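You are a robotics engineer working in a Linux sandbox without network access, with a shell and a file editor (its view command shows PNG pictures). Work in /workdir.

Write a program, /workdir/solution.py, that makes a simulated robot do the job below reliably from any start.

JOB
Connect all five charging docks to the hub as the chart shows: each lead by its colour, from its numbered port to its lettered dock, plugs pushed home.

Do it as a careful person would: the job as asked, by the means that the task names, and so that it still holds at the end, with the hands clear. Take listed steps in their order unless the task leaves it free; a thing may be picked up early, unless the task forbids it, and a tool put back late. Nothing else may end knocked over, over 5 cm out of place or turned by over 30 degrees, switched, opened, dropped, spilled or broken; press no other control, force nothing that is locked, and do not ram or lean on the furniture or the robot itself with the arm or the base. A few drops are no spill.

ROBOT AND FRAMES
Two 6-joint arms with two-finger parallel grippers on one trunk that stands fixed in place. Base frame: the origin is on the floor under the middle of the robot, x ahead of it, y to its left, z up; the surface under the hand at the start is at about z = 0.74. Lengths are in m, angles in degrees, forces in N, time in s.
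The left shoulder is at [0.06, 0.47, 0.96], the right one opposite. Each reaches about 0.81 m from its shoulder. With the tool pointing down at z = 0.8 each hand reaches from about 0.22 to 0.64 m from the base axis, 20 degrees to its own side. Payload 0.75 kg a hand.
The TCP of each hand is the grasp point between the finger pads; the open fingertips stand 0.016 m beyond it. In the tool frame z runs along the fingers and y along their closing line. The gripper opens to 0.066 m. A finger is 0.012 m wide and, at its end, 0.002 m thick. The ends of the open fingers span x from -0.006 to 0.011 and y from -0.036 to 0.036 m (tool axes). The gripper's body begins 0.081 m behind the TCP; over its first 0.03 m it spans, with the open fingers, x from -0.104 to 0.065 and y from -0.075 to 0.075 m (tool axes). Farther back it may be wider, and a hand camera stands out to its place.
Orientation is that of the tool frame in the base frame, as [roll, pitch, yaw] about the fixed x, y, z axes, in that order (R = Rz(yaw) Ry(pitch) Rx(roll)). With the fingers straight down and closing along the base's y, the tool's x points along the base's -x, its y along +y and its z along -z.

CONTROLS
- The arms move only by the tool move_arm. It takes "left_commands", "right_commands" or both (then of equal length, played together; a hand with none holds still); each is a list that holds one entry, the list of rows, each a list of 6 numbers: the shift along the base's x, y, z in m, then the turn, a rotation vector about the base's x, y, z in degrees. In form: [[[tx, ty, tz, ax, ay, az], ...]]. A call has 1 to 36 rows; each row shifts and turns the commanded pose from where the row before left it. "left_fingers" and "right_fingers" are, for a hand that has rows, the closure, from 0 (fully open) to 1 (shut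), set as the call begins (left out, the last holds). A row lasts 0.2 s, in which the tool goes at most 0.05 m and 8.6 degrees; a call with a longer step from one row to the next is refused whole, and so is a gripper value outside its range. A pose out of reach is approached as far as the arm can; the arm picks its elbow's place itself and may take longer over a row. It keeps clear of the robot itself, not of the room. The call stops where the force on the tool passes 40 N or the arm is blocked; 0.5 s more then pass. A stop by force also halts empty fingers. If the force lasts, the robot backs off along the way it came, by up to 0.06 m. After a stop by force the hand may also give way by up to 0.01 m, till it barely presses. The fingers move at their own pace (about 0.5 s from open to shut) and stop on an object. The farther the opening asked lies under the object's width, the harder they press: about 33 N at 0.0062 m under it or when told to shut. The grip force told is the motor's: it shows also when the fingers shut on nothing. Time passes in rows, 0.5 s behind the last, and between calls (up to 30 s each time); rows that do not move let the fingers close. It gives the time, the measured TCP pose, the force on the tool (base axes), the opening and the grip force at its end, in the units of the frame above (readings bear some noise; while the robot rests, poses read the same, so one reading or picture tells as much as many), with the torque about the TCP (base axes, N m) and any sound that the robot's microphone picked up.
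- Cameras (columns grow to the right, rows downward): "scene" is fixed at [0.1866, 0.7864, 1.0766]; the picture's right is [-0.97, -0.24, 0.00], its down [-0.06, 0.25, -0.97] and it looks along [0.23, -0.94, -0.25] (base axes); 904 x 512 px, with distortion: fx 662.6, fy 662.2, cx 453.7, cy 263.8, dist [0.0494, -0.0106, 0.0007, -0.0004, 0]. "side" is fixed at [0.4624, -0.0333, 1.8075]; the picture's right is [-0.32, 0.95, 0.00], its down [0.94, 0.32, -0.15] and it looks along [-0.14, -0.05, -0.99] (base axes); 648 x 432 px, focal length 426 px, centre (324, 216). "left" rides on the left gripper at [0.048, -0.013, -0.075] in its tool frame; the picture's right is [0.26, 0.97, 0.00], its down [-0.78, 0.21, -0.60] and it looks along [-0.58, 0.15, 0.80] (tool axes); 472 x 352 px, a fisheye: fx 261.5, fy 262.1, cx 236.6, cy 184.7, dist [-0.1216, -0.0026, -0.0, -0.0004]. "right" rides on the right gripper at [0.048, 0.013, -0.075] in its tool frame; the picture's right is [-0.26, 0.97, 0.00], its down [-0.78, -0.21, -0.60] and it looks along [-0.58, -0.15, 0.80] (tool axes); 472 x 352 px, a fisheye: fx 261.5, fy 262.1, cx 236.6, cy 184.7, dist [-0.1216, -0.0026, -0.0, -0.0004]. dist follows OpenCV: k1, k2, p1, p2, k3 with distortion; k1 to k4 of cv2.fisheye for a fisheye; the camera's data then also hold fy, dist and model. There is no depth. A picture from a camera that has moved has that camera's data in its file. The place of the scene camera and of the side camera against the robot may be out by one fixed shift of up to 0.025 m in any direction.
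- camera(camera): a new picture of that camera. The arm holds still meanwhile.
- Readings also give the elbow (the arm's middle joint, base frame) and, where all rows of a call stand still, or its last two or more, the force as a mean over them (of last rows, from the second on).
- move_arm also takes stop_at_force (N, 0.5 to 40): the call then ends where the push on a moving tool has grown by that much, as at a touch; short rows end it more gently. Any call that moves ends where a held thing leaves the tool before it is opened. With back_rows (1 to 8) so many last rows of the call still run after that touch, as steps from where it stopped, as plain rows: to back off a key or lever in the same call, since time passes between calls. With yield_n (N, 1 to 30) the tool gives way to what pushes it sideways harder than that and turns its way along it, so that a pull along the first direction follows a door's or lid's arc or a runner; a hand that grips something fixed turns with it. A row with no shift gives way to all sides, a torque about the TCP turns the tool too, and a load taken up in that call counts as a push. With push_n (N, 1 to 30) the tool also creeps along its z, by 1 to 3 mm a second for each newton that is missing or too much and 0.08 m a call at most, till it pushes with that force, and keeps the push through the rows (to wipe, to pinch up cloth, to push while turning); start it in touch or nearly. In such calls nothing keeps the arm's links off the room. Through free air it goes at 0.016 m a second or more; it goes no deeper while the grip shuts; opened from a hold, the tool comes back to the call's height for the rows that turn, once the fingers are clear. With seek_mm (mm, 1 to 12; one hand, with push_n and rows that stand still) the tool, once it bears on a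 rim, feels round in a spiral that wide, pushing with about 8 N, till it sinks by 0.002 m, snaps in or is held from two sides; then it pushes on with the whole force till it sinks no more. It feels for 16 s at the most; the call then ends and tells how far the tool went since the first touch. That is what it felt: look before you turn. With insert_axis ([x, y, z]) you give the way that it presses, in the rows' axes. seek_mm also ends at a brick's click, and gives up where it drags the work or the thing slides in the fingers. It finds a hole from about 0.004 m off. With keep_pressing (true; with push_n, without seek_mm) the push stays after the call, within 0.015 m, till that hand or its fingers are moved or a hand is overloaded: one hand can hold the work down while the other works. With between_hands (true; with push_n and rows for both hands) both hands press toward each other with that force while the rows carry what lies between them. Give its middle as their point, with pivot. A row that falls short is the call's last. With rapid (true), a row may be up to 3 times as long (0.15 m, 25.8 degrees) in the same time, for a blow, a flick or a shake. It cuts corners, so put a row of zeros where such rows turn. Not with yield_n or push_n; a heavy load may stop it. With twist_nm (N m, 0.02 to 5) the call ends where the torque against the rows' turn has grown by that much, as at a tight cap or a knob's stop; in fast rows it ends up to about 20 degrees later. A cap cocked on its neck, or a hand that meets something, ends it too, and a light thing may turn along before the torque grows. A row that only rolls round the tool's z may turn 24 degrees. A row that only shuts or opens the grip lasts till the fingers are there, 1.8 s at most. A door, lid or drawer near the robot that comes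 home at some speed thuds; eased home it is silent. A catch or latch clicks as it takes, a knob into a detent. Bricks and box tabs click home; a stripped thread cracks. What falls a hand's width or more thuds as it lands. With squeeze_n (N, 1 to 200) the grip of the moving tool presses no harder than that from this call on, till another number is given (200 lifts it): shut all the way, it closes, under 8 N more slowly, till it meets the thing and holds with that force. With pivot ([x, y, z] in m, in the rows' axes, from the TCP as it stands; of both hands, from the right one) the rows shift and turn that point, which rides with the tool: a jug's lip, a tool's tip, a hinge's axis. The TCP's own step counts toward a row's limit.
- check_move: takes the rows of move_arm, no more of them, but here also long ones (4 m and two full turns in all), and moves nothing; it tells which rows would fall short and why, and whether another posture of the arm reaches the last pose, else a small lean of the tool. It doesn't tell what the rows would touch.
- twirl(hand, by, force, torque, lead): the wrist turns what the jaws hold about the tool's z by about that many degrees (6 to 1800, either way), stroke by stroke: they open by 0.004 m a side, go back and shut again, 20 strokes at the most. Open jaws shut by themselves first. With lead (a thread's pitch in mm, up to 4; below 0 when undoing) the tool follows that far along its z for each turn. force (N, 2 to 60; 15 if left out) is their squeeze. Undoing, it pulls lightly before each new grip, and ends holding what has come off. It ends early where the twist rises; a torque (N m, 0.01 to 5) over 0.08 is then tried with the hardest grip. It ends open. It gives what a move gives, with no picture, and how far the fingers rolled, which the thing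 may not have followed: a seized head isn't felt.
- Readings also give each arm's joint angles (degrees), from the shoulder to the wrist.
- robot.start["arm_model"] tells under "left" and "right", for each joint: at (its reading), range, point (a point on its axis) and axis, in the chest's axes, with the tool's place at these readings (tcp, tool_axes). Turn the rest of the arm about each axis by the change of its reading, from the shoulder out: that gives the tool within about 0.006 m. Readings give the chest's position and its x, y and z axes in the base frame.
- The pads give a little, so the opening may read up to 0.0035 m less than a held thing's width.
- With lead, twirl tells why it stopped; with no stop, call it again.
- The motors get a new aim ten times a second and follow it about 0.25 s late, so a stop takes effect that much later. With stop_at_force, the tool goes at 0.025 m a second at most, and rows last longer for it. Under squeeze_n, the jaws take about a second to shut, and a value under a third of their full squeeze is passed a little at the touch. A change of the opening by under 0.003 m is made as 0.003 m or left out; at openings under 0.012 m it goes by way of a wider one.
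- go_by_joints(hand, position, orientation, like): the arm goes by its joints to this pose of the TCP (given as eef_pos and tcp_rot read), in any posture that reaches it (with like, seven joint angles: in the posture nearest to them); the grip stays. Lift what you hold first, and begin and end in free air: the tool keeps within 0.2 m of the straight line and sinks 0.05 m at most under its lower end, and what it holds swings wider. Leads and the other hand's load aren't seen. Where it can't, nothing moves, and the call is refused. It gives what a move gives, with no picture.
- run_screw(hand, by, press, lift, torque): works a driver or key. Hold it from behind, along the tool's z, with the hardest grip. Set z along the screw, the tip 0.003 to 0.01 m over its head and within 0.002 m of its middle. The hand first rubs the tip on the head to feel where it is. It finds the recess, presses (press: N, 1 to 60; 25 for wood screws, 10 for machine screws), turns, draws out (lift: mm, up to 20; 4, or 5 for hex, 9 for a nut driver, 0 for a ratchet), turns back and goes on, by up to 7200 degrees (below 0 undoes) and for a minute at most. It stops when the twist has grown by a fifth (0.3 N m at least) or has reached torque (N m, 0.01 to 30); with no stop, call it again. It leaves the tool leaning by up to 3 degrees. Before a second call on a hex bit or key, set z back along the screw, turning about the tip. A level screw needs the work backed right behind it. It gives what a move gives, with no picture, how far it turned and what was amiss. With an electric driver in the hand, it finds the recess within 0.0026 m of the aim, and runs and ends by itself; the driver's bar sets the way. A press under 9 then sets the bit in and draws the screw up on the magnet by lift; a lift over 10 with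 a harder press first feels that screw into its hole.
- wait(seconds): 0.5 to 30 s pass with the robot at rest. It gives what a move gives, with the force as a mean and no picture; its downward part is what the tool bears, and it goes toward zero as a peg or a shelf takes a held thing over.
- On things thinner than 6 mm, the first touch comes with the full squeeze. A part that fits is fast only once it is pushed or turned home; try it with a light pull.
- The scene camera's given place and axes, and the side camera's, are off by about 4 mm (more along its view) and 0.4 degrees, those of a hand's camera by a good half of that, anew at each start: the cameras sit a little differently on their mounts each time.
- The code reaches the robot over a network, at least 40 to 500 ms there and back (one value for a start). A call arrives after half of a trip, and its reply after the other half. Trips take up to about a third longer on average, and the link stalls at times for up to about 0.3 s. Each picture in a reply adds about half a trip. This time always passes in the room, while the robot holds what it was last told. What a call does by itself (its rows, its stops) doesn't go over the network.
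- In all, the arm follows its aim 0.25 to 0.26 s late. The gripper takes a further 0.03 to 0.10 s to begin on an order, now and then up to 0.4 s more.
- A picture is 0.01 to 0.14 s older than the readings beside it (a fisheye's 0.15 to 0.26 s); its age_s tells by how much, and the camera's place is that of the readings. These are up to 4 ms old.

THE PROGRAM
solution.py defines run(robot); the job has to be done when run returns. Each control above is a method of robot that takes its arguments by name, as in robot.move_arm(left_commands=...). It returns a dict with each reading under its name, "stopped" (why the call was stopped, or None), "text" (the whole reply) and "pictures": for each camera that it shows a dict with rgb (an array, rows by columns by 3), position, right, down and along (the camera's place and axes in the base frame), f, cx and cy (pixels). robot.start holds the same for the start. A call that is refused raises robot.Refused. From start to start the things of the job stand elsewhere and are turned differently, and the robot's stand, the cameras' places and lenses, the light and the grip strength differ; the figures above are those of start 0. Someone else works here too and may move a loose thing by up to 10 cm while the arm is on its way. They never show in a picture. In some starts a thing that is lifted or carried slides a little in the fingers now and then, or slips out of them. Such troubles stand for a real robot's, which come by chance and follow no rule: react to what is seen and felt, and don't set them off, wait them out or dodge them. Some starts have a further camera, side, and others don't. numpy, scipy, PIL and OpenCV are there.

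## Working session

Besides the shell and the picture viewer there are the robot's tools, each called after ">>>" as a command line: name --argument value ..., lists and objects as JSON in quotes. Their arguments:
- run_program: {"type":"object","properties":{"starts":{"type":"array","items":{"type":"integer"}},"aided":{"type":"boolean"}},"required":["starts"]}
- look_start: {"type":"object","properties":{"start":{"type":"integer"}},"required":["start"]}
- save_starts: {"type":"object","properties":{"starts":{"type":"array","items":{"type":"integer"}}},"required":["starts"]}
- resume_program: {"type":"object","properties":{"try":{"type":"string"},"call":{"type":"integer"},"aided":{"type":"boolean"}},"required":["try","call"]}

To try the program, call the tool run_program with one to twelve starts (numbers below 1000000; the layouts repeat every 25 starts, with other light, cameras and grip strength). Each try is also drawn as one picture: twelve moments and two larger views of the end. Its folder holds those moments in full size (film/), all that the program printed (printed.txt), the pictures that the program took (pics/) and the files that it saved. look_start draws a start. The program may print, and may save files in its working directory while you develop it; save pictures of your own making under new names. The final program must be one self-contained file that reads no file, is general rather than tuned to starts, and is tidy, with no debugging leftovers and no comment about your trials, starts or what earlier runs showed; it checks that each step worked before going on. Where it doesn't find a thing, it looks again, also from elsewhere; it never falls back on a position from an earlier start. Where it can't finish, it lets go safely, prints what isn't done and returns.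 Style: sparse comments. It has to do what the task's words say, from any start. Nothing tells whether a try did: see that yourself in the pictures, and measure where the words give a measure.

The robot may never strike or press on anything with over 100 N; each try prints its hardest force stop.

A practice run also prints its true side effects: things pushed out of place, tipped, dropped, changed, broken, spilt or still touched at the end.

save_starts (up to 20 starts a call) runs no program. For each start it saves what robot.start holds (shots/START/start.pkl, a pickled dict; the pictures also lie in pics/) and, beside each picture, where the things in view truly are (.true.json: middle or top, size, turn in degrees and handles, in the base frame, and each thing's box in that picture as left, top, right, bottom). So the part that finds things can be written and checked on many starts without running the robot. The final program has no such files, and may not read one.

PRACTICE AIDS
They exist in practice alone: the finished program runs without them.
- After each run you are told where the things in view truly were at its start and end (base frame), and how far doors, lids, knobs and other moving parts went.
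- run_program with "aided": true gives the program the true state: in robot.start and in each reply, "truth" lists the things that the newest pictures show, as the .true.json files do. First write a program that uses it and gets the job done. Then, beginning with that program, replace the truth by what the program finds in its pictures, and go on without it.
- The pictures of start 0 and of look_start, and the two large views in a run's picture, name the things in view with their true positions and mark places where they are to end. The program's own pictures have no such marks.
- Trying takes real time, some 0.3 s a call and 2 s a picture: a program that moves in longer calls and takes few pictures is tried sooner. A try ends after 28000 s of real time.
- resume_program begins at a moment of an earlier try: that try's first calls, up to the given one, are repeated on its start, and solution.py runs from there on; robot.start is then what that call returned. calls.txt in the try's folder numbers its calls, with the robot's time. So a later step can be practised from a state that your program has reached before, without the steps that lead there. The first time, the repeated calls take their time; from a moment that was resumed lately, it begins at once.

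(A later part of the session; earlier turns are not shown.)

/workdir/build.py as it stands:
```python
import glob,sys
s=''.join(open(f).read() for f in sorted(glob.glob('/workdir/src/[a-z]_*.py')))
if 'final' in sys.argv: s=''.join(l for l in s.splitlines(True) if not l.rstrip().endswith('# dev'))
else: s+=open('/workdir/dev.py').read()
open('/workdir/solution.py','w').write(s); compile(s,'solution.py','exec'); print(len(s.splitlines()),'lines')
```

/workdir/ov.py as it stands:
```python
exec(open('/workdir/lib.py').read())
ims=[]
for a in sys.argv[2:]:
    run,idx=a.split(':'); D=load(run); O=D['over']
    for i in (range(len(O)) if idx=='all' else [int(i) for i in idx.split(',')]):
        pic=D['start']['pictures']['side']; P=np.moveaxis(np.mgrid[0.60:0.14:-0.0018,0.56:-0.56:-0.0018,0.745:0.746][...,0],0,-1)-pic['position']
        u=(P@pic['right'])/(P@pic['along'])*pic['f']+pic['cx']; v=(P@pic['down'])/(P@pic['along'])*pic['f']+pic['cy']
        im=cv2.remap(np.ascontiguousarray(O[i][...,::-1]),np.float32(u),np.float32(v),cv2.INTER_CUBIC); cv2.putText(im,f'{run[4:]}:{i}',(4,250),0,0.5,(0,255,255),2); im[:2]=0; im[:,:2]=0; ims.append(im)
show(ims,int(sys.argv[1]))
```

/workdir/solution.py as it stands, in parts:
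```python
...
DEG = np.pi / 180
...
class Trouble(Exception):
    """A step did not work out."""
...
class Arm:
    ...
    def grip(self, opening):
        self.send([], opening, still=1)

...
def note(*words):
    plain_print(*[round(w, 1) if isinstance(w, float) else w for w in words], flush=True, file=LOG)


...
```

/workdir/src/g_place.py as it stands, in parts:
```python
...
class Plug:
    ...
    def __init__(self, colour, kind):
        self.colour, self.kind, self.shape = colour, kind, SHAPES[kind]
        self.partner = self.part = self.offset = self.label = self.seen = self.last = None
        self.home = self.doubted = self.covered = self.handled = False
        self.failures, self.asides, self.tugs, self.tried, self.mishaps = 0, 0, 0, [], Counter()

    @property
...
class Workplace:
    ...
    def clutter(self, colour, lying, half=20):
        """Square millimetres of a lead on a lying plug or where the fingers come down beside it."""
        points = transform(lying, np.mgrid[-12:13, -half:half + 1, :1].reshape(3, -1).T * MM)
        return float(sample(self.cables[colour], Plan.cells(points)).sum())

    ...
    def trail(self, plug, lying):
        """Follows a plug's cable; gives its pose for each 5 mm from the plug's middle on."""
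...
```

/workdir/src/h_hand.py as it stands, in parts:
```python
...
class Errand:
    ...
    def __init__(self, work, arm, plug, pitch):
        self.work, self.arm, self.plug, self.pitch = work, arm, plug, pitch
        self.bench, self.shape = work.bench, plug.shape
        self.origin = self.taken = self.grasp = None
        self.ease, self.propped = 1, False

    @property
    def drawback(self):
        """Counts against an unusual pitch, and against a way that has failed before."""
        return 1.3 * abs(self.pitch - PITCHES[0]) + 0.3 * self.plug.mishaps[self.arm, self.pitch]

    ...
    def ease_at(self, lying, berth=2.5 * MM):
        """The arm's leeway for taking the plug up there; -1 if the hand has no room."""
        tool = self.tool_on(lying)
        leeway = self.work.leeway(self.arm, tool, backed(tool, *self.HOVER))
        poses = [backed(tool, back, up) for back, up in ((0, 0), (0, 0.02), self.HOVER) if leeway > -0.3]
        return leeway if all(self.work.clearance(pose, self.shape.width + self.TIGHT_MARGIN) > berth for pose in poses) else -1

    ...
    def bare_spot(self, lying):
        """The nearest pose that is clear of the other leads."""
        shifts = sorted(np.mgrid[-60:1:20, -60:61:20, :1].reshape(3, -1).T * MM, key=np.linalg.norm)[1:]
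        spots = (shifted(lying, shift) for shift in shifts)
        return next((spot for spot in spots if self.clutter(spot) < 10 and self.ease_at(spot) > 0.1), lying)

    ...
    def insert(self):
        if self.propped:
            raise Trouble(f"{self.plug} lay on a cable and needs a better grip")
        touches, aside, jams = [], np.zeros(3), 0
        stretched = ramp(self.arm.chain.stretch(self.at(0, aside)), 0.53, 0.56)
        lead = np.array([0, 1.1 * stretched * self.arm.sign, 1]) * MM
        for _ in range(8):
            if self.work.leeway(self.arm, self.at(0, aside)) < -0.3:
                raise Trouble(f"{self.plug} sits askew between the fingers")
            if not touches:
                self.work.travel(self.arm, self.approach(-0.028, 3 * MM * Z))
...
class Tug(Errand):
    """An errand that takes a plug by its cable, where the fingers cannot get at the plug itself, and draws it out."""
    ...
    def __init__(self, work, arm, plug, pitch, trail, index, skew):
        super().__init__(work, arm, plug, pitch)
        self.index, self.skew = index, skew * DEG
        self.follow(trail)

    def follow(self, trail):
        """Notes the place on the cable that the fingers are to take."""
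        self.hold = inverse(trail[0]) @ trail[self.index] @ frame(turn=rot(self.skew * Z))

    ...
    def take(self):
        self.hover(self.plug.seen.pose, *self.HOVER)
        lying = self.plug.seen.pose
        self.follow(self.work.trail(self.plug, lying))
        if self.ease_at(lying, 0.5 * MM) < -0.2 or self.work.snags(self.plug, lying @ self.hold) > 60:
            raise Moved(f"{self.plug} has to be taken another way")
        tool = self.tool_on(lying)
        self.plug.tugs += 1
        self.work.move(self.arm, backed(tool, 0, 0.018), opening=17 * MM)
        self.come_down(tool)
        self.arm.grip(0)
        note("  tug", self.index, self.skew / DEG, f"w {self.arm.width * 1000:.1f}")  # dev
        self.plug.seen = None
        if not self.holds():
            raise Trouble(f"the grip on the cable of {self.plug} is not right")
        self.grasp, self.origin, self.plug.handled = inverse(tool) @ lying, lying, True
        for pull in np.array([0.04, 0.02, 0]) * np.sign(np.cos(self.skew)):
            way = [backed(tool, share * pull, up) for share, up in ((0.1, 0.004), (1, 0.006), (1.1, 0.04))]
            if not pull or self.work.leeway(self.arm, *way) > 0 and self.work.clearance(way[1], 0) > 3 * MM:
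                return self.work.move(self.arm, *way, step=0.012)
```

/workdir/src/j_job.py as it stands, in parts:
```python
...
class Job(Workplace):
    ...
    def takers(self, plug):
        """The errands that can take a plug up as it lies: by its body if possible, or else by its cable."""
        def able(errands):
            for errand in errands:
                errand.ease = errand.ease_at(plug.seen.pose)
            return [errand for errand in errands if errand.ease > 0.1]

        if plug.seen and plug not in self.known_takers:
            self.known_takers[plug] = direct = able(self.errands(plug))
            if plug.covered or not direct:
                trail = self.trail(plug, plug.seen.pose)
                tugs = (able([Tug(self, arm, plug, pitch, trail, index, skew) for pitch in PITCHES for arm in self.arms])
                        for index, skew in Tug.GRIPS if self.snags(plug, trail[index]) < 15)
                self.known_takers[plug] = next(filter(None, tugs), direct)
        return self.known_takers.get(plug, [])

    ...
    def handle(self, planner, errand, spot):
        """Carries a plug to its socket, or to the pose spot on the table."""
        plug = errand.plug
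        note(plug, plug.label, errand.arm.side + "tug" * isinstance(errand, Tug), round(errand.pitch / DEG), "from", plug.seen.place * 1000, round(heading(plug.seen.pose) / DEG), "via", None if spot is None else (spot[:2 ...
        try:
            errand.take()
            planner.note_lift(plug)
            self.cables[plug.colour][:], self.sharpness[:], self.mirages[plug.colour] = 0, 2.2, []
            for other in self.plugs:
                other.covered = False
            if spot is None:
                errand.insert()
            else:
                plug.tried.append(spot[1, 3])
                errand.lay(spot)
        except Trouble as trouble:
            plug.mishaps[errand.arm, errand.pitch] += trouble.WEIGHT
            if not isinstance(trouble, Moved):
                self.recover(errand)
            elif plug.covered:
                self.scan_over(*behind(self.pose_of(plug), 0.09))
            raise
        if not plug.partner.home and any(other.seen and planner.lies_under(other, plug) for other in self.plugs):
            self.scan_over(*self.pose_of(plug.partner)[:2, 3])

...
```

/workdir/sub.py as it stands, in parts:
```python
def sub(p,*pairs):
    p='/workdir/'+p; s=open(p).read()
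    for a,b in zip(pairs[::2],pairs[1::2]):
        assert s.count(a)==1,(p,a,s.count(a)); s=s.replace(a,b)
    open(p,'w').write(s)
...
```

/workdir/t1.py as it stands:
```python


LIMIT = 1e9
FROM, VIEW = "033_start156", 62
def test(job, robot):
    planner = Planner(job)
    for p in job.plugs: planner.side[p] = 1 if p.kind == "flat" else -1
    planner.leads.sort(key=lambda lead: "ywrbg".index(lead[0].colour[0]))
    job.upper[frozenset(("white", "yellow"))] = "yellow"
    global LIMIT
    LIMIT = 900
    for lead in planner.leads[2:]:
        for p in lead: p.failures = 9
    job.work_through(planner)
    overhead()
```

View /workdir/v/b.png

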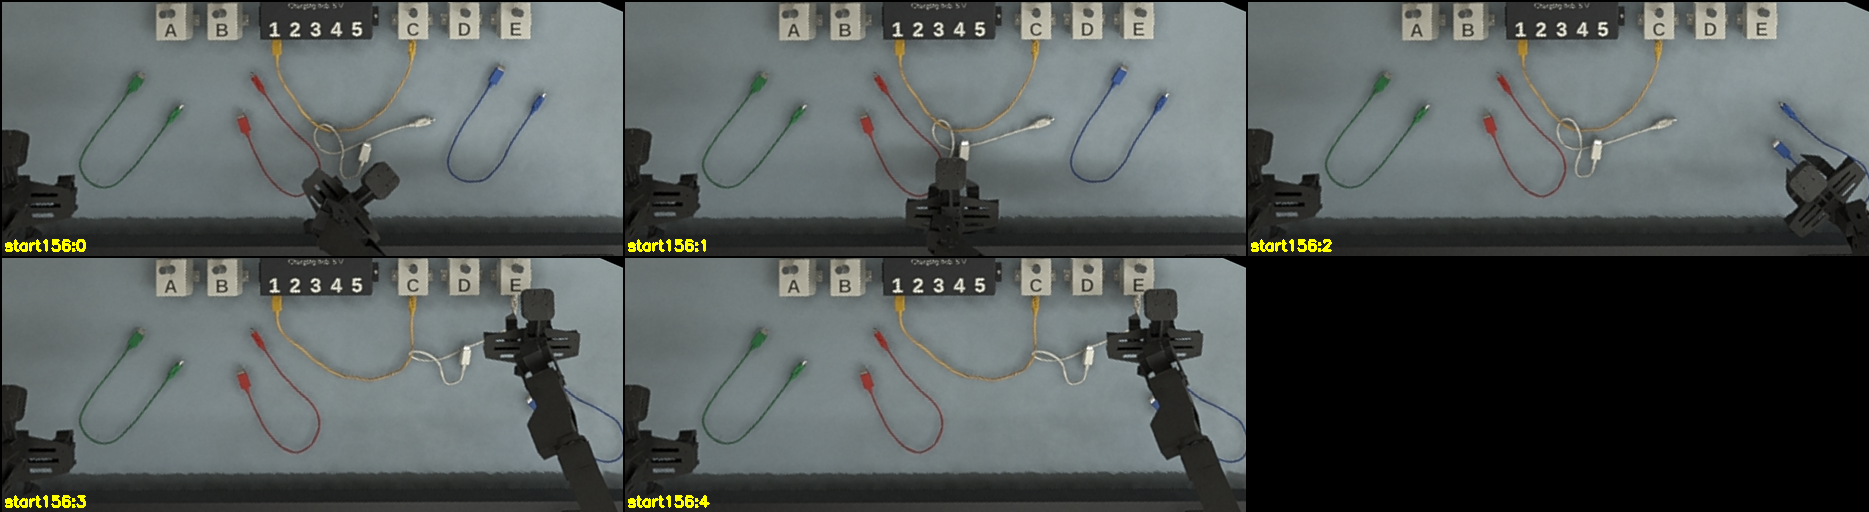

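```bash
cd /workdir; grep -n "mishaps" src/*.py; python3 - <<'E'
from sub import *
sub('src/h_hand.py','''        self.ease, self.propped = 1, False
''','''        self.way, self.ease, self.propped = (arm, pitch), 1, False
''','self.plug.mishaps[self.arm, self.pitch]','self.plug.mishaps[self.way]',
'''        self.index, self.skew = index, skew * DEG
''','''        self.way, self.skew = index, skew * DEG
''','trail[self.index]','trail[self.way]','note("  tug", self.index,','note("  tug", self.way,',
'''        """The nearest pose that is clear of the other leads."""''','''        """The nearest pose that is clear of cables."""''',
'''        return next((spot for spot in spots if self.clutter(spot) < 10 and self.ease_at(spot) > 0.1), lying)''',
'''        return next((spot for spot in spots if self.clutter(spot) + self.work.clutter(self.plug.colour, spot, 10) < 10
                     and self.ease_at(spot) > 0.1), lying)''',
'''        if self.propped:
            raise Trouble(f"{self.plug} lay on a cable and needs a better grip")''','''        if self.propped and self.plug.relaid < 2:
            self.plug.relaid += 1
            raise Trouble(f"{self.plug} lay on a cable and needs a better grip")''')
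sub('src/g_place.py','''        self.failures, self.asides, self.tugs, self.tried, self.mishaps = 0, 0, 0, [], Counter()
''','''        self.failures = self.asides = self.tugs = self.relaid = 0
        self.tried, self.mishaps = [], Counter()
''')
sub('src/j_job.py','plug.mishaps[errand.arm, errand.pitch]','plug.mishaps[errand.way]',
'''                trail = self.trail(plug, plug.seen.pose)
''','''                trail, grips = self.trail(plug, plug.seen.pose), sorted(Tug.GRIPS, key=lambda grip: plug.mishaps[grip[0]])
''','for index, skew in Tug.GRIPS if','for index, skew in grips if')
E
grep -n "\.way\b" src/*.py | cut -c1-110; python3 build.py; cat resume.py t1.py >> solution.py
```

```text
src/g_place.py:12:        self.failures, self.asides, self.tugs, self.tried, self.mishaps = 0, 0, 0, [], Counter()
src/h_hand.py:41:        return 1.3 * abs(self.pitch - PITCHES[0]) + 0.3 * self.plug.mishaps[self.arm, self.pitch]
src/j_job.py:127:            plug.mishaps[errand.arm, errand.pitch] += trouble.WEIGHT
src/b_arm.py:18:        self.aim, self.way, self.slack = self.q.copy(), np.zeros(6), np.zeros(6)
src/b_arm.py:121:        self.way, ran = np.sign(way), (np.abs(self.q - path[0]) > 0.15 * DEG) & free
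src/b_arm.py:122:        self.slack = np.where(ran, self.aim - self.q - self.way * self.PLAY, -self.droop_term
src/b_arm.py:127:        self.way = np.where(np.abs(q - before) > 0.03 * DEG, np.sign(q - before), self.way)
src/b_arm.py:128:        aim = q + self.slack + self.way * self.PLAY
src/b_arm.py:130:        ran = ((self.q - before) * self.way > 0.05 * DEG) & free
src/b_arm.py:131:        self.slack += 0.5 * ran * (self.aim - self.q - self.way * self.PLAY - self.slack)
src/b_arm.py:139:        aim = q + self.slack + self.way * self.PLAY + load * min(1, self.MOST_LOAD / np.abs(l
src/h_hand.py:36:        self.way, self.ease, self.propped = (arm, pitch), 1, False
src/h_hand.py:41:        return 1.3 * abs(self.pitch - PITCHES[0]) + 0.3 * self.plug.mishaps[self.way]
src/h_hand.py:333:        self.way, self.skew = index, skew * DEG
src/h_hand.py:338:        self.hold = inverse(trail[0]) @ trail[self.way] @ frame(turn=rot(self.skew * Z))
src/h_hand.py:363:        note("  tug", self.way, self.skew / DEG, f"w {self.arm.width * 1000:.1f}")  # dev
src/i_order.py:40:        self.leads = sorted(zip(work.plugs[::2], work.plugs[1::2]), key=lambda lead: sum(abs
src/i_order.py:60:        walked = not any(plug.home for plug in lead) and min(abs(self.way(plug)) for plug in
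src/i_order.py:142:        if move and (abs(move.spot[1, 3] - goal) < abs(self.way(plug)) - gain or move.ready
src/i_order.py:148:        follows = not partner.home and self.way(partner) * self.way(plug) > 0 and abs(self.
src/i_order.py:204:        side = np.sign(sum(work.pose_of(end)[1, 3] for end in lead) - own.sum() + 0.4 * sel
src/j_job.py:127:            plug.mishaps[errand.way] += trouble.WEIGHT
2372 lines
```

>>> resume_program --try "033_start156" --call 197

```text
start 156: the program ran to its end; ended at 956 s after 312 calls; force stops 0; side effects: none; picture: runs/038_start156/film.png
truly, at the start (base frame, m): red lead middle [0.283, 0.036, 0.742]; red flat plug middle [0.366, 0.129, 0.745], turned -63.0 degrees; red round plug middle [0.407, 0.049, 0.746], turned -63.0 degrees; blue lead middle [0.33, -0.301, 0.742]; blue flat plug middle [0.453, -0.327, 0.745], turned -123.0 degrees; blue round plug middle [0.404, -0.403, 0.746], turned -123.0 degrees; yellow lead middle [0.32, -0.104, 0.742]; yellow flat plug middle [0.401, -0.009, 0.745], turned -61.0 degrees; yellow round plug middle [0.444, -0.087, 0.746], turned -61.0 degrees; green lead middle [0.322, 0.364, 0.742]; green flat plug middle [0.442, 0.327, 0.745], turned -128.0 degrees; green round plug middle [0.386, 0.256, 0.746], turned -128.0 degrees; white lead middle [0.273, -0.175, 0.743]; white flat plug middle [0.339, -0.069, 0.745], turned -53.0 degrees; white round plug middle [0.394, -0.14, 0.746], turned -53.0 degrees; docked battery middle [0.572, 0.16, 0.805], turned -90.0 degrees
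truly, at the end (base frame, m): red lead middle [0.31, 0.053, 0.742]; red flat plug middle [0.366, 0.131, 0.745], turned -71.0 degrees; red round plug middle [0.442, 0.106, 0.746], turned -57.0 degrees; blue lead middle [0.258, -0.52, 0.742]; blue flat plug middle [0.295, -0.429, 0.745], turned -57.0 degrees; blue round plug middle [0.391, -0.459, 0.746], turned -60.0 degrees; yellow lead middle [0.411, -0.06, 0.752]; yellow flat plug middle [0.51, 0.067, 0.774], turned -89.0 degrees; yellow round plug middle [0.51, -0.174, 0.773], turned -92.0 degrees; green lead middle [0.322, 0.364, 0.742]; green flat plug middle [0.442, 0.327, 0.745], turned -128.0 degrees; green round plug middle [0.386, 0.256, 0.746], turned -128.0 degrees; white lead middle [0.467, -0.043, 0.762]; white flat plug middle [0.509, -0.075, 0.773], turned -94.0 degrees; white round plug middle [0.517, -0.156, 0.751], turned -174.0 degrees; docked battery middle [0.572, -0.175, 0.805], turned -90.0 degrees
392 a cable lies across the white lead's flat plug
421 the white lead's flat plug is not where it was
508 the white lead's round plug is not where it was
954 the white lead's round plug does not show from close by
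954 calls 311 time 954.2
```

```bash
cd /workdir; grep -v "^      \[view\|^    push\|locate\|cover\|inspect\|wide" runs/038_start156/notes.txt | cut -c1-150 | head -70; python3 ov.py 3 038_start156:all
```

```text
the white lead's flat plug None right 22 from [ 429. -156.  745.] -36 via None
## a cable lies across the white lead's flat plug
the white lead's flat plug None righttug 0 from [ 427. -156.  745.] -24 via (array([317.9, -80. ]), 0)
  down [1.7 1.4 2.4] [-3.3 -5.3  6.4]
  tug 12 0.0 w 1.3
      [over 0]
the white lead's flat plug None right 22 from [ 368. -193.  746.] -76 via None
## the white lead's flat plug is not where it was
the white lead's flat plug None right 28 from [313. -85. 745.] -9 via None
  down [-0.   0.6  0.9] [-1.5 -2.5  6.2]
   aim [0. 0. 0.] tip [-5.2  1.8  0.9] lead [ 0. -0.  1.] 0.0
   touch [-1.3  1.5  1.9]
   home [ 7.4 -0.1  1.8] [-6.2 -4.1  5. ]
  gap white flat share 0.52 colour 1.00 [-2.6  1.6  0. ]
      [over 1]
  gap white flat share 0.53 colour 1.00 [-2.6  1.6 -0.1]
  gap white flat share 0.55 colour 1.00 [-3.2  1.2  0.4]
  gap white flat share 0.48 colour 1.00 [3.  0.3 0.1]
the blue lead's flat plug None right 28 from [ 451. -328.  745.] -35 via (array([ 317.9, -320. ]), 10)
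  down [0.5 1.1 0.3] [-7.9 -1.8 10.7]
  eased [0.9 1.3 0.4] [-4.7 -0.8  7. ]
      [over 2]
the white lead's round plug None right 22 from [ 369. -193.  746.] -76 via None
## the white lead's round plug is not where it was
the blue lead's round plug None right 8 from [ 399. -403.  746.] 4 via (array([ 397.9, -460. ]), 0)
  down [0.9 0.7 0.4] [-0.2 -0.8  8.8]
      [over 3]
the blue lead's flat plug None right 0 from [ 320. -318.  745.] 23 via (array([ 297.9, -430. ]), 34)
  down [-0.8 -0.6  0.7] [-6.3 -2.7 12.8]
  eased [-0.8 -0.6  0.8] [-5.5 -1.8  5.7]
      [over 4]
the white lead's round plug None right 15 from [ 366. -111.  746.] -56 via None
## the white lead's round plug does not show from close by
      [over 5]
## calls 311 time 954.2
```

View /workdir/v/b.png

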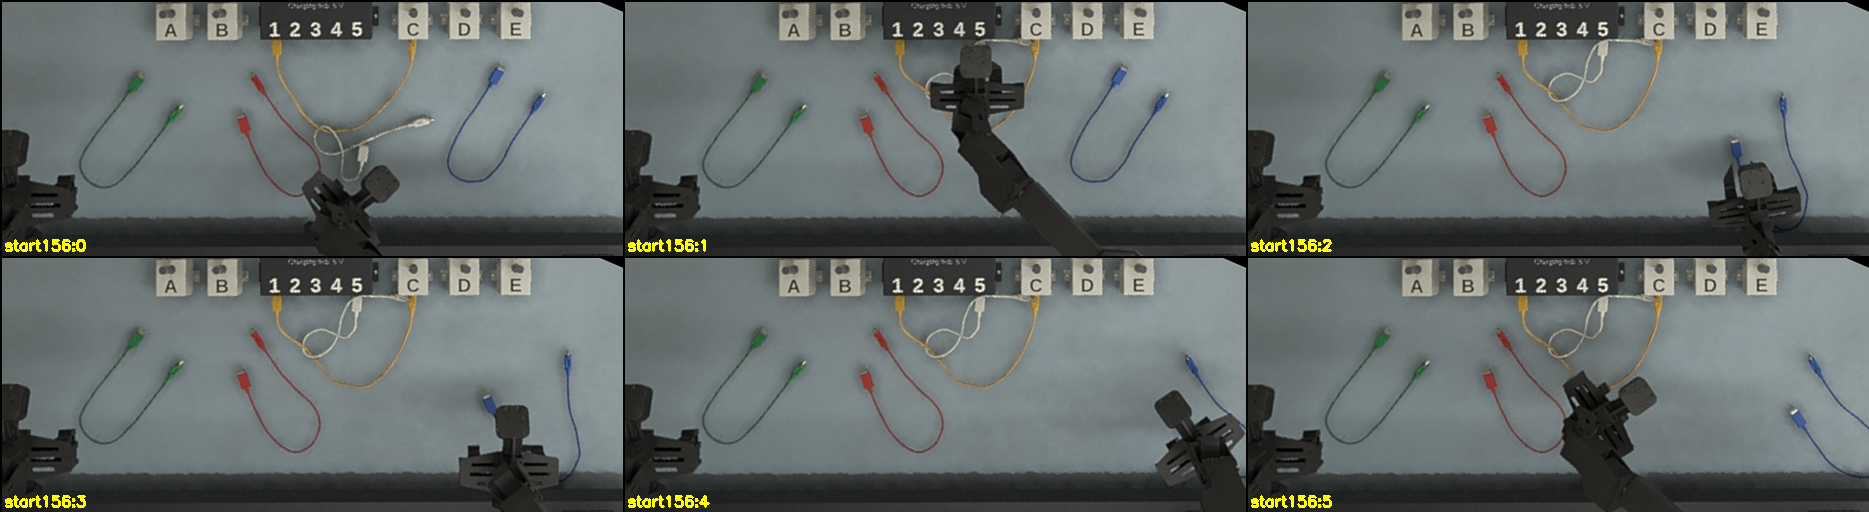

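```bash
cd /workdir; python3 build.py; cp -r src src_v10
```

```text
2372 lines
```

>>> run_program --starts '[206,231,203,223,228,248]'

```text
start 206: the program ran to its end; ended at 708 s after 539 calls; force stops 0; side effects: none; picture: runs/039_start206/film.png
truly, at the start (base frame, m): red lead middle [0.283, 0.036, 0.742]; red flat plug middle [0.366, 0.129, 0.745], turned -63.0 degrees; red round plug middle [0.407, 0.049, 0.746], turned -63.0 degrees; blue lead middle [0.33, -0.301, 0.742]; blue flat plug middle [0.453, -0.327, 0.745], turned -123.0 degrees; blue round plug middle [0.404, -0.403, 0.746], turned -123.0 degrees; yellow lead middle [0.32, -0.104, 0.742]; yellow flat plug middle [0.401, -0.009, 0.745], turned -61.0 degrees; yellow round plug middle [0.444, -0.087, 0.746], turned -61.0 degrees; green lead middle [0.323, 0.364, 0.742]; green flat plug middle [0.442, 0.327, 0.745], turned -128.0 degrees; green round plug middle [0.386, 0.256, 0.746], turned -128.0 degrees; white lead middle [0.273, -0.175, 0.743]; white flat plug middle [0.339, -0.069, 0.745], turned -53.0 degrees; white round plug middle [0.394, -0.14, 0.746], turned -53.0 degrees; docked battery middle [0.572, 0.16, 0.805], turned -90.0 degrees
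truly, at the end (base frame, m): red lead middle [0.432, 0.14, 0.758]; red flat plug middle [0.51, 0.031, 0.774], turned -90.0 degrees; red round plug middle [0.511, 0.25, 0.774], turned -90.0 degrees; blue lead middle [0.427, 0.079, 0.767]; blue flat plug middle [0.51, -0.041, 0.774], turned -90.0 degrees; blue round plug middle [0.511, 0.16, 0.774], turned -90.0 degrees; yellow lead middle [0.41, -0.056, 0.753]; yellow flat plug middle [0.51, 0.067, 0.774], turned -90.0 degrees; yellow round plug middle [0.511, -0.175, 0.774], turned -90.0 degrees; green lead middle [0.413, -0.134, 0.758]; green flat plug middle [0.51, -0.005, 0.774], turned -89.0 degrees; green round plug middle [0.511, -0.265, 0.773], turned -90.0 degrees; white lead middle [0.418, -0.216, 0.755]; white flat plug middle [0.51, -0.077, 0.774], turned -90.0 degrees; white round plug middle [0.51, -0.355, 0.773], turned -90.0 degrees; docked battery middle [0.572, -0.355, 0.805], turned -90.0 degrees
708 calls 539 time 708.2 cpu 94.96180205

start 231: the program ran to its end; ended at 752 s after 537 calls; force stops 0; side effects: none; picture: runs/039_start231/film.png
truly, at the start (base frame, m): red lead middle [0.283, 0.036, 0.742]; red flat plug middle [0.366, 0.129, 0.745], turned -63.0 degrees; red round plug middle [0.407, 0.049, 0.746], turned -63.0 degrees; blue lead middle [0.33, -0.301, 0.742]; blue flat plug middle [0.453, -0.327, 0.745], turned -123.0 degrees; blue round plug middle [0.404, -0.403, 0.746], turned -123.0 degrees; yellow lead middle [0.32, -0.104, 0.742]; yellow flat plug middle [0.401, -0.009, 0.745], turned -61.0 degrees; yellow round plug middle [0.444, -0.087, 0.746], turned -61.0 degrees; green lead middle [0.323, 0.364, 0.742]; green flat plug middle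 [0.442, 0.327, 0.745], turned -128.0 degrees; green round plug middle [0.386, 0.256, 0.746], turned -128.0 degrees; white lead middle [0.273, -0.175, 0.743]; white flat plug middle [0.339, -0.069, 0.745], turned -53.0 degrees; white round plug middle [0.394, -0.14, 0.746], turned -53.0 degrees; docked battery middle [0.572, 0.16, 0.805], turned -90.0 degrees
truly, at the end (base frame, m): red lead middle [0.432, 0.14, 0.758]; red flat plug middle [0.51, 0.031, 0.774], turned -91.0 degrees; red round plug middle [0.511, 0.25, 0.774], turned -90.0 degrees; blue lead middle [0.427, 0.079, 0.768]; blue flat plug middle [0.51, -0.041, 0.774], turned -90.0 degrees; blue round plug middle [0.511, 0.16, 0.774], turned -90.0 degrees; yellow lead middle [0.41, -0.056, 0.754]; yellow flat plug middle [0.51, 0.067, 0.774], turned -90.0 degrees; yellow round plug middle [0.511, -0.175, 0.774], turned -90.0 degrees; green lead middle [0.413, -0.135, 0.757]; green flat plug middle [0.511, -0.005, 0.774], turned -90.0 degrees; green round plug middle [0.511, -0.265, 0.773], turned -90.0 degrees; white lead middle [0.418, -0.216, 0.756]; white flat plug middle [0.51, -0.077, 0.774], turned -90.0 degrees; white round plug middle [0.511, -0.355, 0.774], turned -90.0 degrees; docked battery middle [0.572, -0.355, 0.805], turned -90.0 degrees
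581 a cable lies across the blue lead's flat plug
752 calls 537 time 751.5 cpu 92.762603545

start 203: the program ran to its end; ended at 647 s after 476 calls; force stops 0; side effects: none; picture: runs/039_start203/film.png
truly, at the start (base frame, m): red lead middle [0.259, 0.095, 0.743]; red flat plug middle [0.384, 0.104, 0.745], turned -106.0 degrees; red round plug middle [0.357, 0.019, 0.746], turned -108.0 degrees; blue lead middle [0.346, -0.319, 0.744]; blue flat plug middle [0.472, -0.34, 0.745], turned -120.0 degrees; blue round plug middle [0.424, -0.414, 0.746], turned -122.0 degrees; yellow lead middle [0.357, 0.081, 0.742]; yellow flat plug middle [0.475, 0.104, 0.745], turned -104.0 degrees; yellow round plug middle [0.468, 0.014, 0.746], turned -100.0 degrees; green lead middle [0.36, 0.344, 0.742]; green flat plug middle [0.482, 0.375, 0.745], turned -97.0 degrees; green round plug middle [0.471, 0.286, 0.746], turned -97.0 degrees; white lead middle [0.34, -0.256, 0.742]; white flat plug middle [0.437, -0.175, 0.745], turned -72.0 degrees; white round plug middle [0.465, -0.261, 0.746], turned -73.0 degrees; docked battery middle [0.572, -0.175, 0.805], turned -90.0 degrees
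truly, at the end (base frame, m): red lead middle [0.424, 0.15, 0.769]; red flat plug middle [0.51, 0.031, 0.774], turned -90.0 degrees; red round plug middle [0.51, 0.25, 0.774], turned -89.0 degrees; blue lead middle [0.424, 0.072, 0.767]; blue flat plug middle [0.51, -0.041, 0.774], turned -90.0 degrees; blue round plug middle [0.511, 0.16, 0.774], turned -90.0 degrees; yellow lead middle [0.41, -0.054, 0.753]; yellow flat plug middle [0.51, 0.067, 0.774], turned -90.0 degrees; yellow round plug middle [0.51, -0.175, 0.773], turned -90.0 degrees; green lead middle [0.413, -0.133, 0.757]; green flat plug middle [0.51, -0.005, 0.774], turned -90.0 degrees; white lead middle [0.418, -0.216, 0.754]; white flat plug middle [0.51, -0.077, 0.773], turned -90.0 degrees; white round plug middle [0.51, -0.355, 0.773], turned -90.0 degrees; docked battery middle [0.572, -0.355, 0.805], turned -90.0 degrees; docked battery middle [0.572, -0.265, 0.805], turned -90.0 degrees
646 calls 476 time 646.5 cpu 74.261920595

start 223: the program ran to its end; ended at 661 s after 525 calls; force stops 0; side effects: none; picture: runs/039_start223/film.png
truly, at the start (base frame, m): red lead middle [0.337, 0.028, 0.742]; red flat plug middle [0.453, 0.074, 0.745], turned -89.0 degrees; red round plug middle [0.454, -0.016, 0.746], turned -89.0 degrees; blue lead middle [0.257, -0.37, 0.743]; blue flat plug middle [0.341, -0.276, 0.745], turned -64.0 degrees; blue round plug middle [0.381, -0.358, 0.746], turned -61.0 degrees; yellow lead middle [0.303, -0.111, 0.742]; yellow flat plug middle [0.422, -0.071, 0.745], turned -92.0 degrees; yellow round plug middle [0.418, -0.161, 0.746], turned -92.0 degrees; green lead middle [0.355, 0.334, 0.742]; green flat plug middle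 [0.478, 0.309, 0.745], turned -122.0 degrees; green round plug middle [0.43, 0.233, 0.746], turned -122.0 degrees; white lead middle [0.365, -0.354, 0.742]; white flat plug middle [0.461, -0.273, 0.745], turned -71.0 degrees; white round plug middle [0.49, -0.358, 0.746], turned -72.0 degrees; docked battery middle [0.572, 0.11, 0.805], turned -90.0 degrees
truly, at the end (base frame, m): red lead middle [0.433, 0.091, 0.758]; red flat plug middle [0.511, -0.019, 0.774], turned -90.0 degrees; red round plug middle [0.511, 0.2, 0.774], turned -91.0 degrees; blue lead middle [0.427, 0.029, 0.766]; blue flat plug middle [0.51, -0.091, 0.774], turned -90.0 degrees; blue round plug middle [0.511, 0.11, 0.774], turned -89.0 degrees; yellow lead middle [0.41, -0.106, 0.753]; yellow flat plug middle [0.51, 0.017, 0.774], turned -90.0 degrees; yellow round plug middle [0.511, -0.225, 0.774], turned -90.0 degrees; green lead middle [0.413, -0.184, 0.758]; green flat plug middle [0.51, -0.055, 0.774], turned -90.0 degrees; green round plug middle [0.51, -0.315, 0.774], turned -89.0 degrees; white lead middle [0.418, -0.266, 0.756]; white flat plug middle [0.51, -0.128, 0.774], turned -90.0 degrees; white round plug middle [0.511, -0.405, 0.774], turned -90.0 degrees; docked battery middle [0.572, -0.405, 0.805], turned -90.0 degrees
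661 calls 525 time 661.4 cpu 76.47426198

start 228: the program ran to its end; ended at 782 s after 505 calls; force stops 0; side effects: none; picture: runs/039_start228/film.png
truly, at the start (base frame, m): red lead middle [0.259, 0.095, 0.743]; red flat plug middle [0.384, 0.104, 0.745], turned -106.0 degrees; red round plug middle [0.357, 0.019, 0.746], turned -108.0 degrees; blue lead middle [0.346, -0.319, 0.744]; blue flat plug middle [0.472, -0.34, 0.745], turned -120.0 degrees; blue round plug middle [0.424, -0.414, 0.746], turned -122.0 degrees; yellow lead middle [0.357, 0.081, 0.742]; yellow flat plug middle [0.475, 0.104, 0.745], turned -104.0 degrees; yellow round plug middle [0.468, 0.014, 0.746], turned -100.0 degrees; green lead middle [0.36, 0.344, 0.742]; green flat plug middle [0.482, 0.375, 0.745], turned -97.0 degrees; green round plug middle [0.471, 0.286, 0.746], turned -97.0 degrees; white lead middle [0.34, -0.256, 0.742]; white flat plug middle [0.437, -0.175, 0.745], turned -72.0 degrees; white round plug middle [0.465, -0.261, 0.746], turned -73.0 degrees; docked battery middle [0.572, 0.16, 0.805], turned -90.0 degrees
truly, at the end (base frame, m): red lead middle [0.426, 0.152, 0.768]; red flat plug middle [0.51, 0.031, 0.774], turned -90.0 degrees; red round plug middle [0.511, 0.25, 0.774], turned -90.0 degrees; blue lead middle [0.424, 0.074, 0.767]; blue flat plug middle [0.51, -0.041, 0.774], turned -90.0 degrees; blue round plug middle [0.511, 0.16, 0.773], turned -90.0 degrees; yellow lead middle [0.41, -0.054, 0.754]; yellow flat plug middle [0.51, 0.067, 0.774], turned -90.0 degrees; yellow round plug middle [0.511, -0.175, 0.774], turned -90.0 degrees; green lead middle [0.413, -0.134, 0.757]; green flat plug middle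 [0.511, -0.005, 0.774], turned -90.0 degrees; green round plug middle [0.511, -0.265, 0.773], turned -90.0 degrees; white lead middle [0.418, -0.216, 0.754]; white flat plug middle [0.51, -0.077, 0.774], turned -90.0 degrees; white round plug middle [0.511, -0.355, 0.773], turned -90.0 degrees; docked battery middle [0.572, -0.355, 0.805], turned -90.0 degrees
782 calls 505 time 781.8 cpu 75.113975103

start 248: the program ran to its end; ended at 631 s after 508 calls; force stops 0; side effects: none; picture: runs/039_start248/film.png
truly, at the start (base frame, m): red lead middle [0.337, 0.028, 0.742]; red flat plug middle [0.453, 0.074, 0.745], turned -89.0 degrees; red round plug middle [0.454, -0.016, 0.746], turned -89.0 degrees; blue lead middle [0.257, -0.37, 0.743]; blue flat plug middle [0.341, -0.276, 0.745], turned -64.0 degrees; blue round plug middle [0.381, -0.358, 0.746], turned -61.0 degrees; yellow lead middle [0.303, -0.111, 0.742]; yellow flat plug middle [0.422, -0.071, 0.745], turned -92.0 degrees; yellow round plug middle [0.418, -0.161, 0.746], turned -92.0 degrees; green lead middle [0.355, 0.334, 0.742]; green flat plug middle [0.478, 0.309, 0.745], turned -122.0 degrees; green round plug middle [0.43, 0.233, 0.746], turned -122.0 degrees; white lead middle [0.365, -0.354, 0.742]; white flat plug middle [0.461, -0.273, 0.745], turned -71.0 degrees; white round plug middle [0.49, -0.358, 0.746], turned -72.0 degrees; docked battery middle [0.572, 0.11, 0.805], turned -90.0 degrees
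truly, at the end (base frame, m): red lead middle [0.432, 0.091, 0.758]; red flat plug middle [0.51, -0.019, 0.774], turned -90.0 degrees; red round plug middle [0.511, 0.2, 0.774], turned -90.0 degrees; blue lead middle [0.427, 0.03, 0.766]; blue flat plug middle [0.51, -0.091, 0.774], turned -90.0 degrees; blue round plug middle [0.511, 0.11, 0.773], turned -90.0 degrees; yellow lead middle [0.41, -0.106, 0.753]; yellow flat plug middle [0.511, 0.017, 0.774], turned -90.0 degrees; yellow round plug middle [0.511, -0.225, 0.774], turned -90.0 degrees; green lead middle [0.413, -0.184, 0.758]; green flat plug middle [0.51, -0.055, 0.774], turned -90.0 degrees; green round plug middle [0.511, -0.315, 0.774], turned -89.0 degrees; white lead middle [0.418, -0.266, 0.756]; white flat plug middle [0.51, -0.127, 0.774], turned -90.0 degrees; white round plug middle [0.511, -0.405, 0.774], turned -90.0 degrees; docked battery middle [0.572, -0.405, 0.805], turned -90.0 degrees
303 the red lead's round plug has to be taken another way
632 calls 508 time 631.5 cpu 78.049382621
```

```bash
cd /workdir; grep "gap green round" runs/039_start203/notes.txt runs/033_start199/notes.txt | cut -c1-120; for r in 206 231 203; do bash lg.sh 039_start$r | tr '\n' ';' | cut -c1-1300; echo; done; cat src/b_arm.py
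```

```text
runs/039_start203/notes.txt:  gap green round share 0.88 colour 1.00 [ 0.2  0.3 -0. ]
runs/039_start203/notes.txt:  gap green round share 0.84 colour 1.00 [0.  0.2 0. ]
runs/033_start199/notes.txt:  gap green round share 0.85 colour 1.00 [0.8 0.  0. ]
runs/033_start199/notes.txt:  gap green round share 0.87 colour 1.00 [0.7 0.1 0.1]
== 039_start206;;wr E R15 389 -144 35 via 395.7, -220 , 0 @0;wf 5 R8 337 -71 37 via 275.7, -220 , 54 @1;yf 1 R22 395 -13 32 via 315.7, 60 , 36 @2;yf 1 L22 315 61 40 via 355.7, -10 , 9 @3;rr A L22 403 45 28 via 435.7, 100 , 0 @4;yf 1 L22 354 -11 12 @5;yr C R22 441 -90 -16 @6;wf 5 R8 281 -218 23 @7;bf 4 R8 449 -330 -33 via 315.7, -340 , 15 @8;wr E R22 375 -224 -37 @9;rf 2 L28 361 126 28 @10;gr D L8 380 253 -39 via 355.7, 290 , -25 @11;rr A L22 432 101 28 @12;bf 4 R0 314 -337 11 via 315.7, -80 , 54 @13;br B R28 403 -408 -21 via 315.7, -150 , 0 @14;bf 4 R22 313 -82 16 @15;br B R15 316 -148 7 via 315.7, -30 , -70 @16;br B L22 313 -32 -76 @17;gr D L8 354 291 -25 via 315.7, 80 , -49 @18;gf 3 L15 438 323 -37 via 315.7, 150 , 0 @19;gr D L40 311 85 -16 via 315.7, -120 , -22 @20;gf 3 L40 317 153 -8 @21;gr D R22 313 -120 -28 @22;## calls 539 time 708.2 cpu 95.0;;

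== 039_start231;;wr E R15 390 -143 36 via 395.8, -220 , 0 @0;wf 5 R8 336 -72 35 via 275.8, -220 , 55 @1;yf 1 R22 396 -12 29 via 315.8, 60 , 35 @2;yf 1 L22 315 61 39 via 355.8, -10 , 10 @3;rr A L22 402 46 28 via 435.8, 100 , 0 @4;yf 1 L22 357 -9 12 @5;yr C R22 441 -89 -16 @6;wf 5 R8 280 -218 19 @7;bf 4 R8 449 -329 -33 via 315.8, -340 , 12 @8;wr E R22 376 -223 -37 @9;rf 2 L28 361 127 28 @10;gr D L8 383 252 -40 via 355.8, 290 , -27 @11;rr A L22 434 100 27 @12;gr D L8 353 291 -25 via 315.8, 80 , -49 @13;gf 3 L15 438 325 -39 via 315.8, 150 , 0 @14;gr D L46 312 83 -16 via 315.8, -130 , -24 @15;gf 3 L40 319 148 -8 @16;gr D R22 313 -131 -28 @17;bf 4 R0 315 -340 12 via 315.8, -80 , 54;## a cable lies across bf;bf 4 righttug 0 316 -339 12 via 315.8, -80 , 54 @18;br B R28 403 -408 -20 via 315.8, -150 , 0 @19;bf 4 R22 315 -82 16 @20;br B R22 315 -149 8 via 315.8, -40 , -70 @21;br B L22 318 -38 -73 @22;## calls 537 time 751.5 cpu 92.8;;

== 039_start203;;wf 5 R22 448 -170 19 @0;bf 4 R28 480 -332 -33 via 372.2, -410 , 42 @1;wr E R15 474 -254 16 @2;rr A L22 369 24 -16 via 292.2, -100 , -39 @3;rf 2 L22 393 107 -8 via 292.2, -40 , 0 @4;yf 1 L22 483 109 -12 @5;yr C L46 476 20 -11 via 332.2, -170 , -70 @6;yr C R22 334 -169 -76 @7;rf 2 L28 294 -42 -11 @8;rr A L28 290 -101 -11 @9;bf 4 R8 371 -413 36 via 332.2, -70 , 56 @10;br B R22 433 -409 -33 via 332.2, -140 , 0 @11;bf 4 R22 329 -73 16 @12;br B R22 330 -138 7 via 332.2, -90 , -70 @13;br B L22 333 -90 -69 @14;gf 3 L15 490 380 -5 via 332.2, 350 , 41 @15;gr D L22 479 291 -7 via 307.2, 10 , -43 @16;gf 3 L40 330 351 40 @17;gr D R22 307 8 -49 @18;## calls 476 time 646.5 cpu 74.3;;



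# ---------------------------------------------------------------- arm

class Arm:
    """Drives one soft arm to poses as its motors read them, making up for friction and sag."""
    PLAY = np.radians([0.28, 0.68, 0.42, 0.14, 0.07, 0.26])
    STIFFNESS = np.array([1.25, 3.5, 3.5, 1.2, 4.0, 1.0]) / DEG
    SCATTER = np.radians([0.1, 0.17, 0.22, 0.3, 0.25, 0.35])
    MOST_LOAD = 6.3 * DEG
    OPEN = 0.066

    def __init__(self, robot, side):
        self.robot, self.side = robot, side
        self.sign = 1 if side == "left" else -1
        self.chain, self.heard = Chain(robot.start, side), set()
        self.sense(robot.start)
        self.aim, self.way, self.slack = self.q.copy(), np.zeros(6), np.zeros(6)
        self.nominal = self.mount = inverse(self.pose) @ picture_pose(robot.start["pictures"][side])
        self.droop = np.r_[0, 0, 8 * MM, np.radians([0, -0.5, 0, -0.95, -0.3, 0])]
        self.droop_cov = np.diag(np.r_[np.full(3, 3 * MM), np.radians([1, 1, 0.5, 0.3, 0.3, 0.2])] ** 2)
        self.rest = self.chain.solve(tool_pose((0.35, 0.25 * self.sign, 0.95), 0, 15 * DEG), self.q)

    def sense(self, reply):
        def reading(name):
            return reply[f"{self.side}_{name}"]
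        turn = Rotation.from_euler("xyz", reading("tcp_rot"), degrees=True).as_matrix()
        self.pose = frame(reading("eef_pos"), turn)
        joints = np.radians(reading("joint angles"))[Chain.JOINTS]
        self.q, self.flipped = self.chain.solve(self.pose, joints), joints[4] < 0
        self.width, self.force = reading("width"), np.array(reading("wrist_force"))
        self.stopped = reply.get("stopped")
        sounds = " ".join(line for line in reply.get("text", "").splitlines() if "heard" in line)
        self.heard |= {sound for sound in ("snap", "pop") if sound in sounds}

    def droop_terms(self, q):
        """Joint offsets from the aim, per unit of a fixed pose offset and of gravity's sag."""
        pose, jacobian = self.chain.forward(q)
        terms = np.zeros((6, 9))
        terms[:, :6] = np.linalg.solve(jacobian.T @ jacobian + 1e-5 * np.eye(6), jacobian.T)
        terms[:, 3:6] = terms[:, 3:6] @ pose[:3, :3]
        terms[[1, 2, 4], [6, 7, 8]] = jacobian[2, [1, 2, 4]] / [0.4, 0.4, 0.1]
        return terms

    def aim_for(self, q, way):
        """The aim that leaves the joints at q when they come along way."""
        return q - self.droop_terms(q) @ self.droop + np.clip(way / (0.1 * DEG), -1, 1) * self.PLAY

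    def send(self, aims, opening=None, still=0, **options):
        rows, last = [], self.chain.forward(self.aim)[0]
        for aim in aims:
            pose = self.chain.forward(aim)[0]
            step = twist(last, pose)
            count = int(max(np.linalg.norm(step[:3]) / 0.048, np.linalg.norm(step[3:]) / (8.3 * DEG))) + 1
            rows += [np.r_[step[:3], step[3:] / DEG] / count] * count
            last = pose
        rows = np.array(rows + [np.zeros(6)] * still)
        if opening is not None:
            options[f"{self.side}_fingers"] = float(1 - opening / self.OPEN)
        for part in np.array_split(rows, -(-len(rows) // 36)):
            try:
                reply = self.robot.move_arm(**{f"{self.side}_commands": [part.tolist()]}, **options)
            except self.robot.Refused as refusal:
                raise Trouble(f"a move was refused: {refusal}")
            self.sense(reply)
            if self.stopped or "out of reach" in reply["text"]:
                self.restart(1 if self.stopped else 4)
                self.stopped = self.stopped or "out of reach"
                return
        if aims:
            self.aim = aims[-1]

    def restart(self, doubt):
        """After a move that was cut short, the aim is about where the arm stands."""
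        self.aim, self.droop[:6] = self.q.copy(), 0
        self.droop_cov[:6, :6] += np.diag(np.r_[np.full(3, 2 * MM), np.full(3, 0.5 * DEG)] ** 2) * doubt ** 2

    def unflip(self):
        """Brings a wrist that has bent backward into its usual posture."""
        angles = Rotation.from_matrix(self.pose[:3, :3]).as_euler("xyz", degrees=True)
        try:
            self.sense(self.robot.go_by_joints(hand=self.side, position=self.pose[:3, 3].tolist(), orientation=angles.tolist(),
                                               like=np.insert(self.q / DEG, 2, 0).tolist()))
        except self.robot.Refused as refusal:
            raise Trouble(f"a move was refused: {refusal}")
        self.restart(4)

    def learn(self, way):
        moved = np.abs(way) > 0.1 * DEG
        terms = self.droop_terms(self.q)[moved]
        error = (self.q - self.aim + np.sign(way) * self.PLAY)[moved] - terms @ self.droop
        self.droop_cov += np.diag(np.r_[np.full(3, 0.25 * MM), np.full(3, 0.05 * DEG), np.zeros(3)] ** 2)
        spread = terms @ self.droop_cov @ terms.T + np.diag(self.SCATTER[moved] ** 2)
        if error @ np.linalg.solve(spread, error) < 60:
            gain = self.droop_cov @ terms.T @ np.linalg.inv(spread)
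            self.droop = self.droop + gain @ error
            self.droop_cov = self.droop_cov - gain @ terms @ self.droop_cov

    def move(self, *poses, step=0.035, opening=None, still=0, free=True):
        """Goes through the poses in straight lines, slowing toward the last."""
        path, last = [self.q], self.pose
        for pose in poses:
            if self.chain.stretch(pose) > Chain.REACH + 0.008:
                raise Trouble("a pose is out of reach")
            change = twist(last, pose)
            rows = max(np.linalg.norm(change[:3]) / step, np.linalg.norm(change[3:]) / (6.5 * DEG))
            easing = pose is poses[-1] and rows > 1.5
            count = int(rows * (1.5 if easing else 1)) + 1
            for t in np.arange(1, count + 1) / count:
                path.append(self.chain.solve(twisted(last, change * (t * t * (3 - 2 * t) if easing else t)), path[-1]))
            last = pose
        aims, way = [], np.zeros(6)
        for before, q in zip(path, path[1:]):
            way = q - before + np.clip(way, -0.1 * DEG, 0.1 * DEG) * (np.abs(q - before) < 0.1 * DEG)
            aims.append(self.aim_for(q, way))
        self.send(aims, opening, still)
        if self.stopped:
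            raise Trouble(f"the {self.side} arm was stopped: {self.stopped}")
        if free:
            self.learn(way if len(aims) > 1 else self.q - path[0])
        self.way, ran = np.sign(way), (np.abs(self.q - path[0]) > 0.15 * DEG) & free
        self.slack = np.where(ran, self.aim - self.q - self.way * self.PLAY, -self.droop_terms(self.q) @ self.droop)

    def creep(self, pose, rows=2, free=True):
        """A short step on from the last move, for which the joints are expected to trail as they just did."""
        q, before = self.chain.solve(pose, self.q), self.q
        self.way = np.where(np.abs(q - before) > 0.03 * DEG, np.sign(q - before), self.way)
        aim = q + self.slack + self.way * self.PLAY
        self.send([self.aim + (aim - self.aim) * (row + 1) / rows for row in range(rows)])
        ran = ((self.q - before) * self.way > 0.05 * DEG) & free
        self.slack += 0.5 * ran * (self.aim - self.q - self.way * self.PLAY - self.slack)

    def press(self, pose, push):
        """Holds the pose and presses with the force push, slanting it where the shoulder is too weak."""
        q = self.chain.solve(pose, self.q)
        give = self.chain.forward(q)[1][:3] / self.STIFFNESS
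        excess = push @ give[:, 0] - np.clip(push @ give[:, 0], -self.MOST_LOAD, self.MOST_LOAD)
        load = (push - excess / give[1, 0] * Y) @ give
        aim = q + self.slack + self.way * self.PLAY + load * min(1, self.MOST_LOAD / np.abs(load).max())
        self.send([(self.aim + aim) / 2, aim], still=1)

    def relieve(self, force):
        """Takes this force off what the tool bears on."""
        self.send([self.aim + force @ self.chain.forward(self.q)[1][:3] / self.STIFFNESS])

    def grip(self, opening):
        self.send([], opening, still=1)

    def picture(self):
        return self.robot.camera(camera=self.side)["pictures"][self.side]

    def view(self):
        """A new picture with the joint angles it belongs to; the fingers are masked."""
        picture = self.picture()
        view = View(picture, self.mount)
        self.pose = picture_pose(picture) @ inverse(self.nominal)
        self.q = self.chain.solve(self.pose, self.q)
        view.arm, view.q = self, self.q
        view.free[view.cover(fingers(np.eye(4), self.width), 3)] = 0
        return view
```

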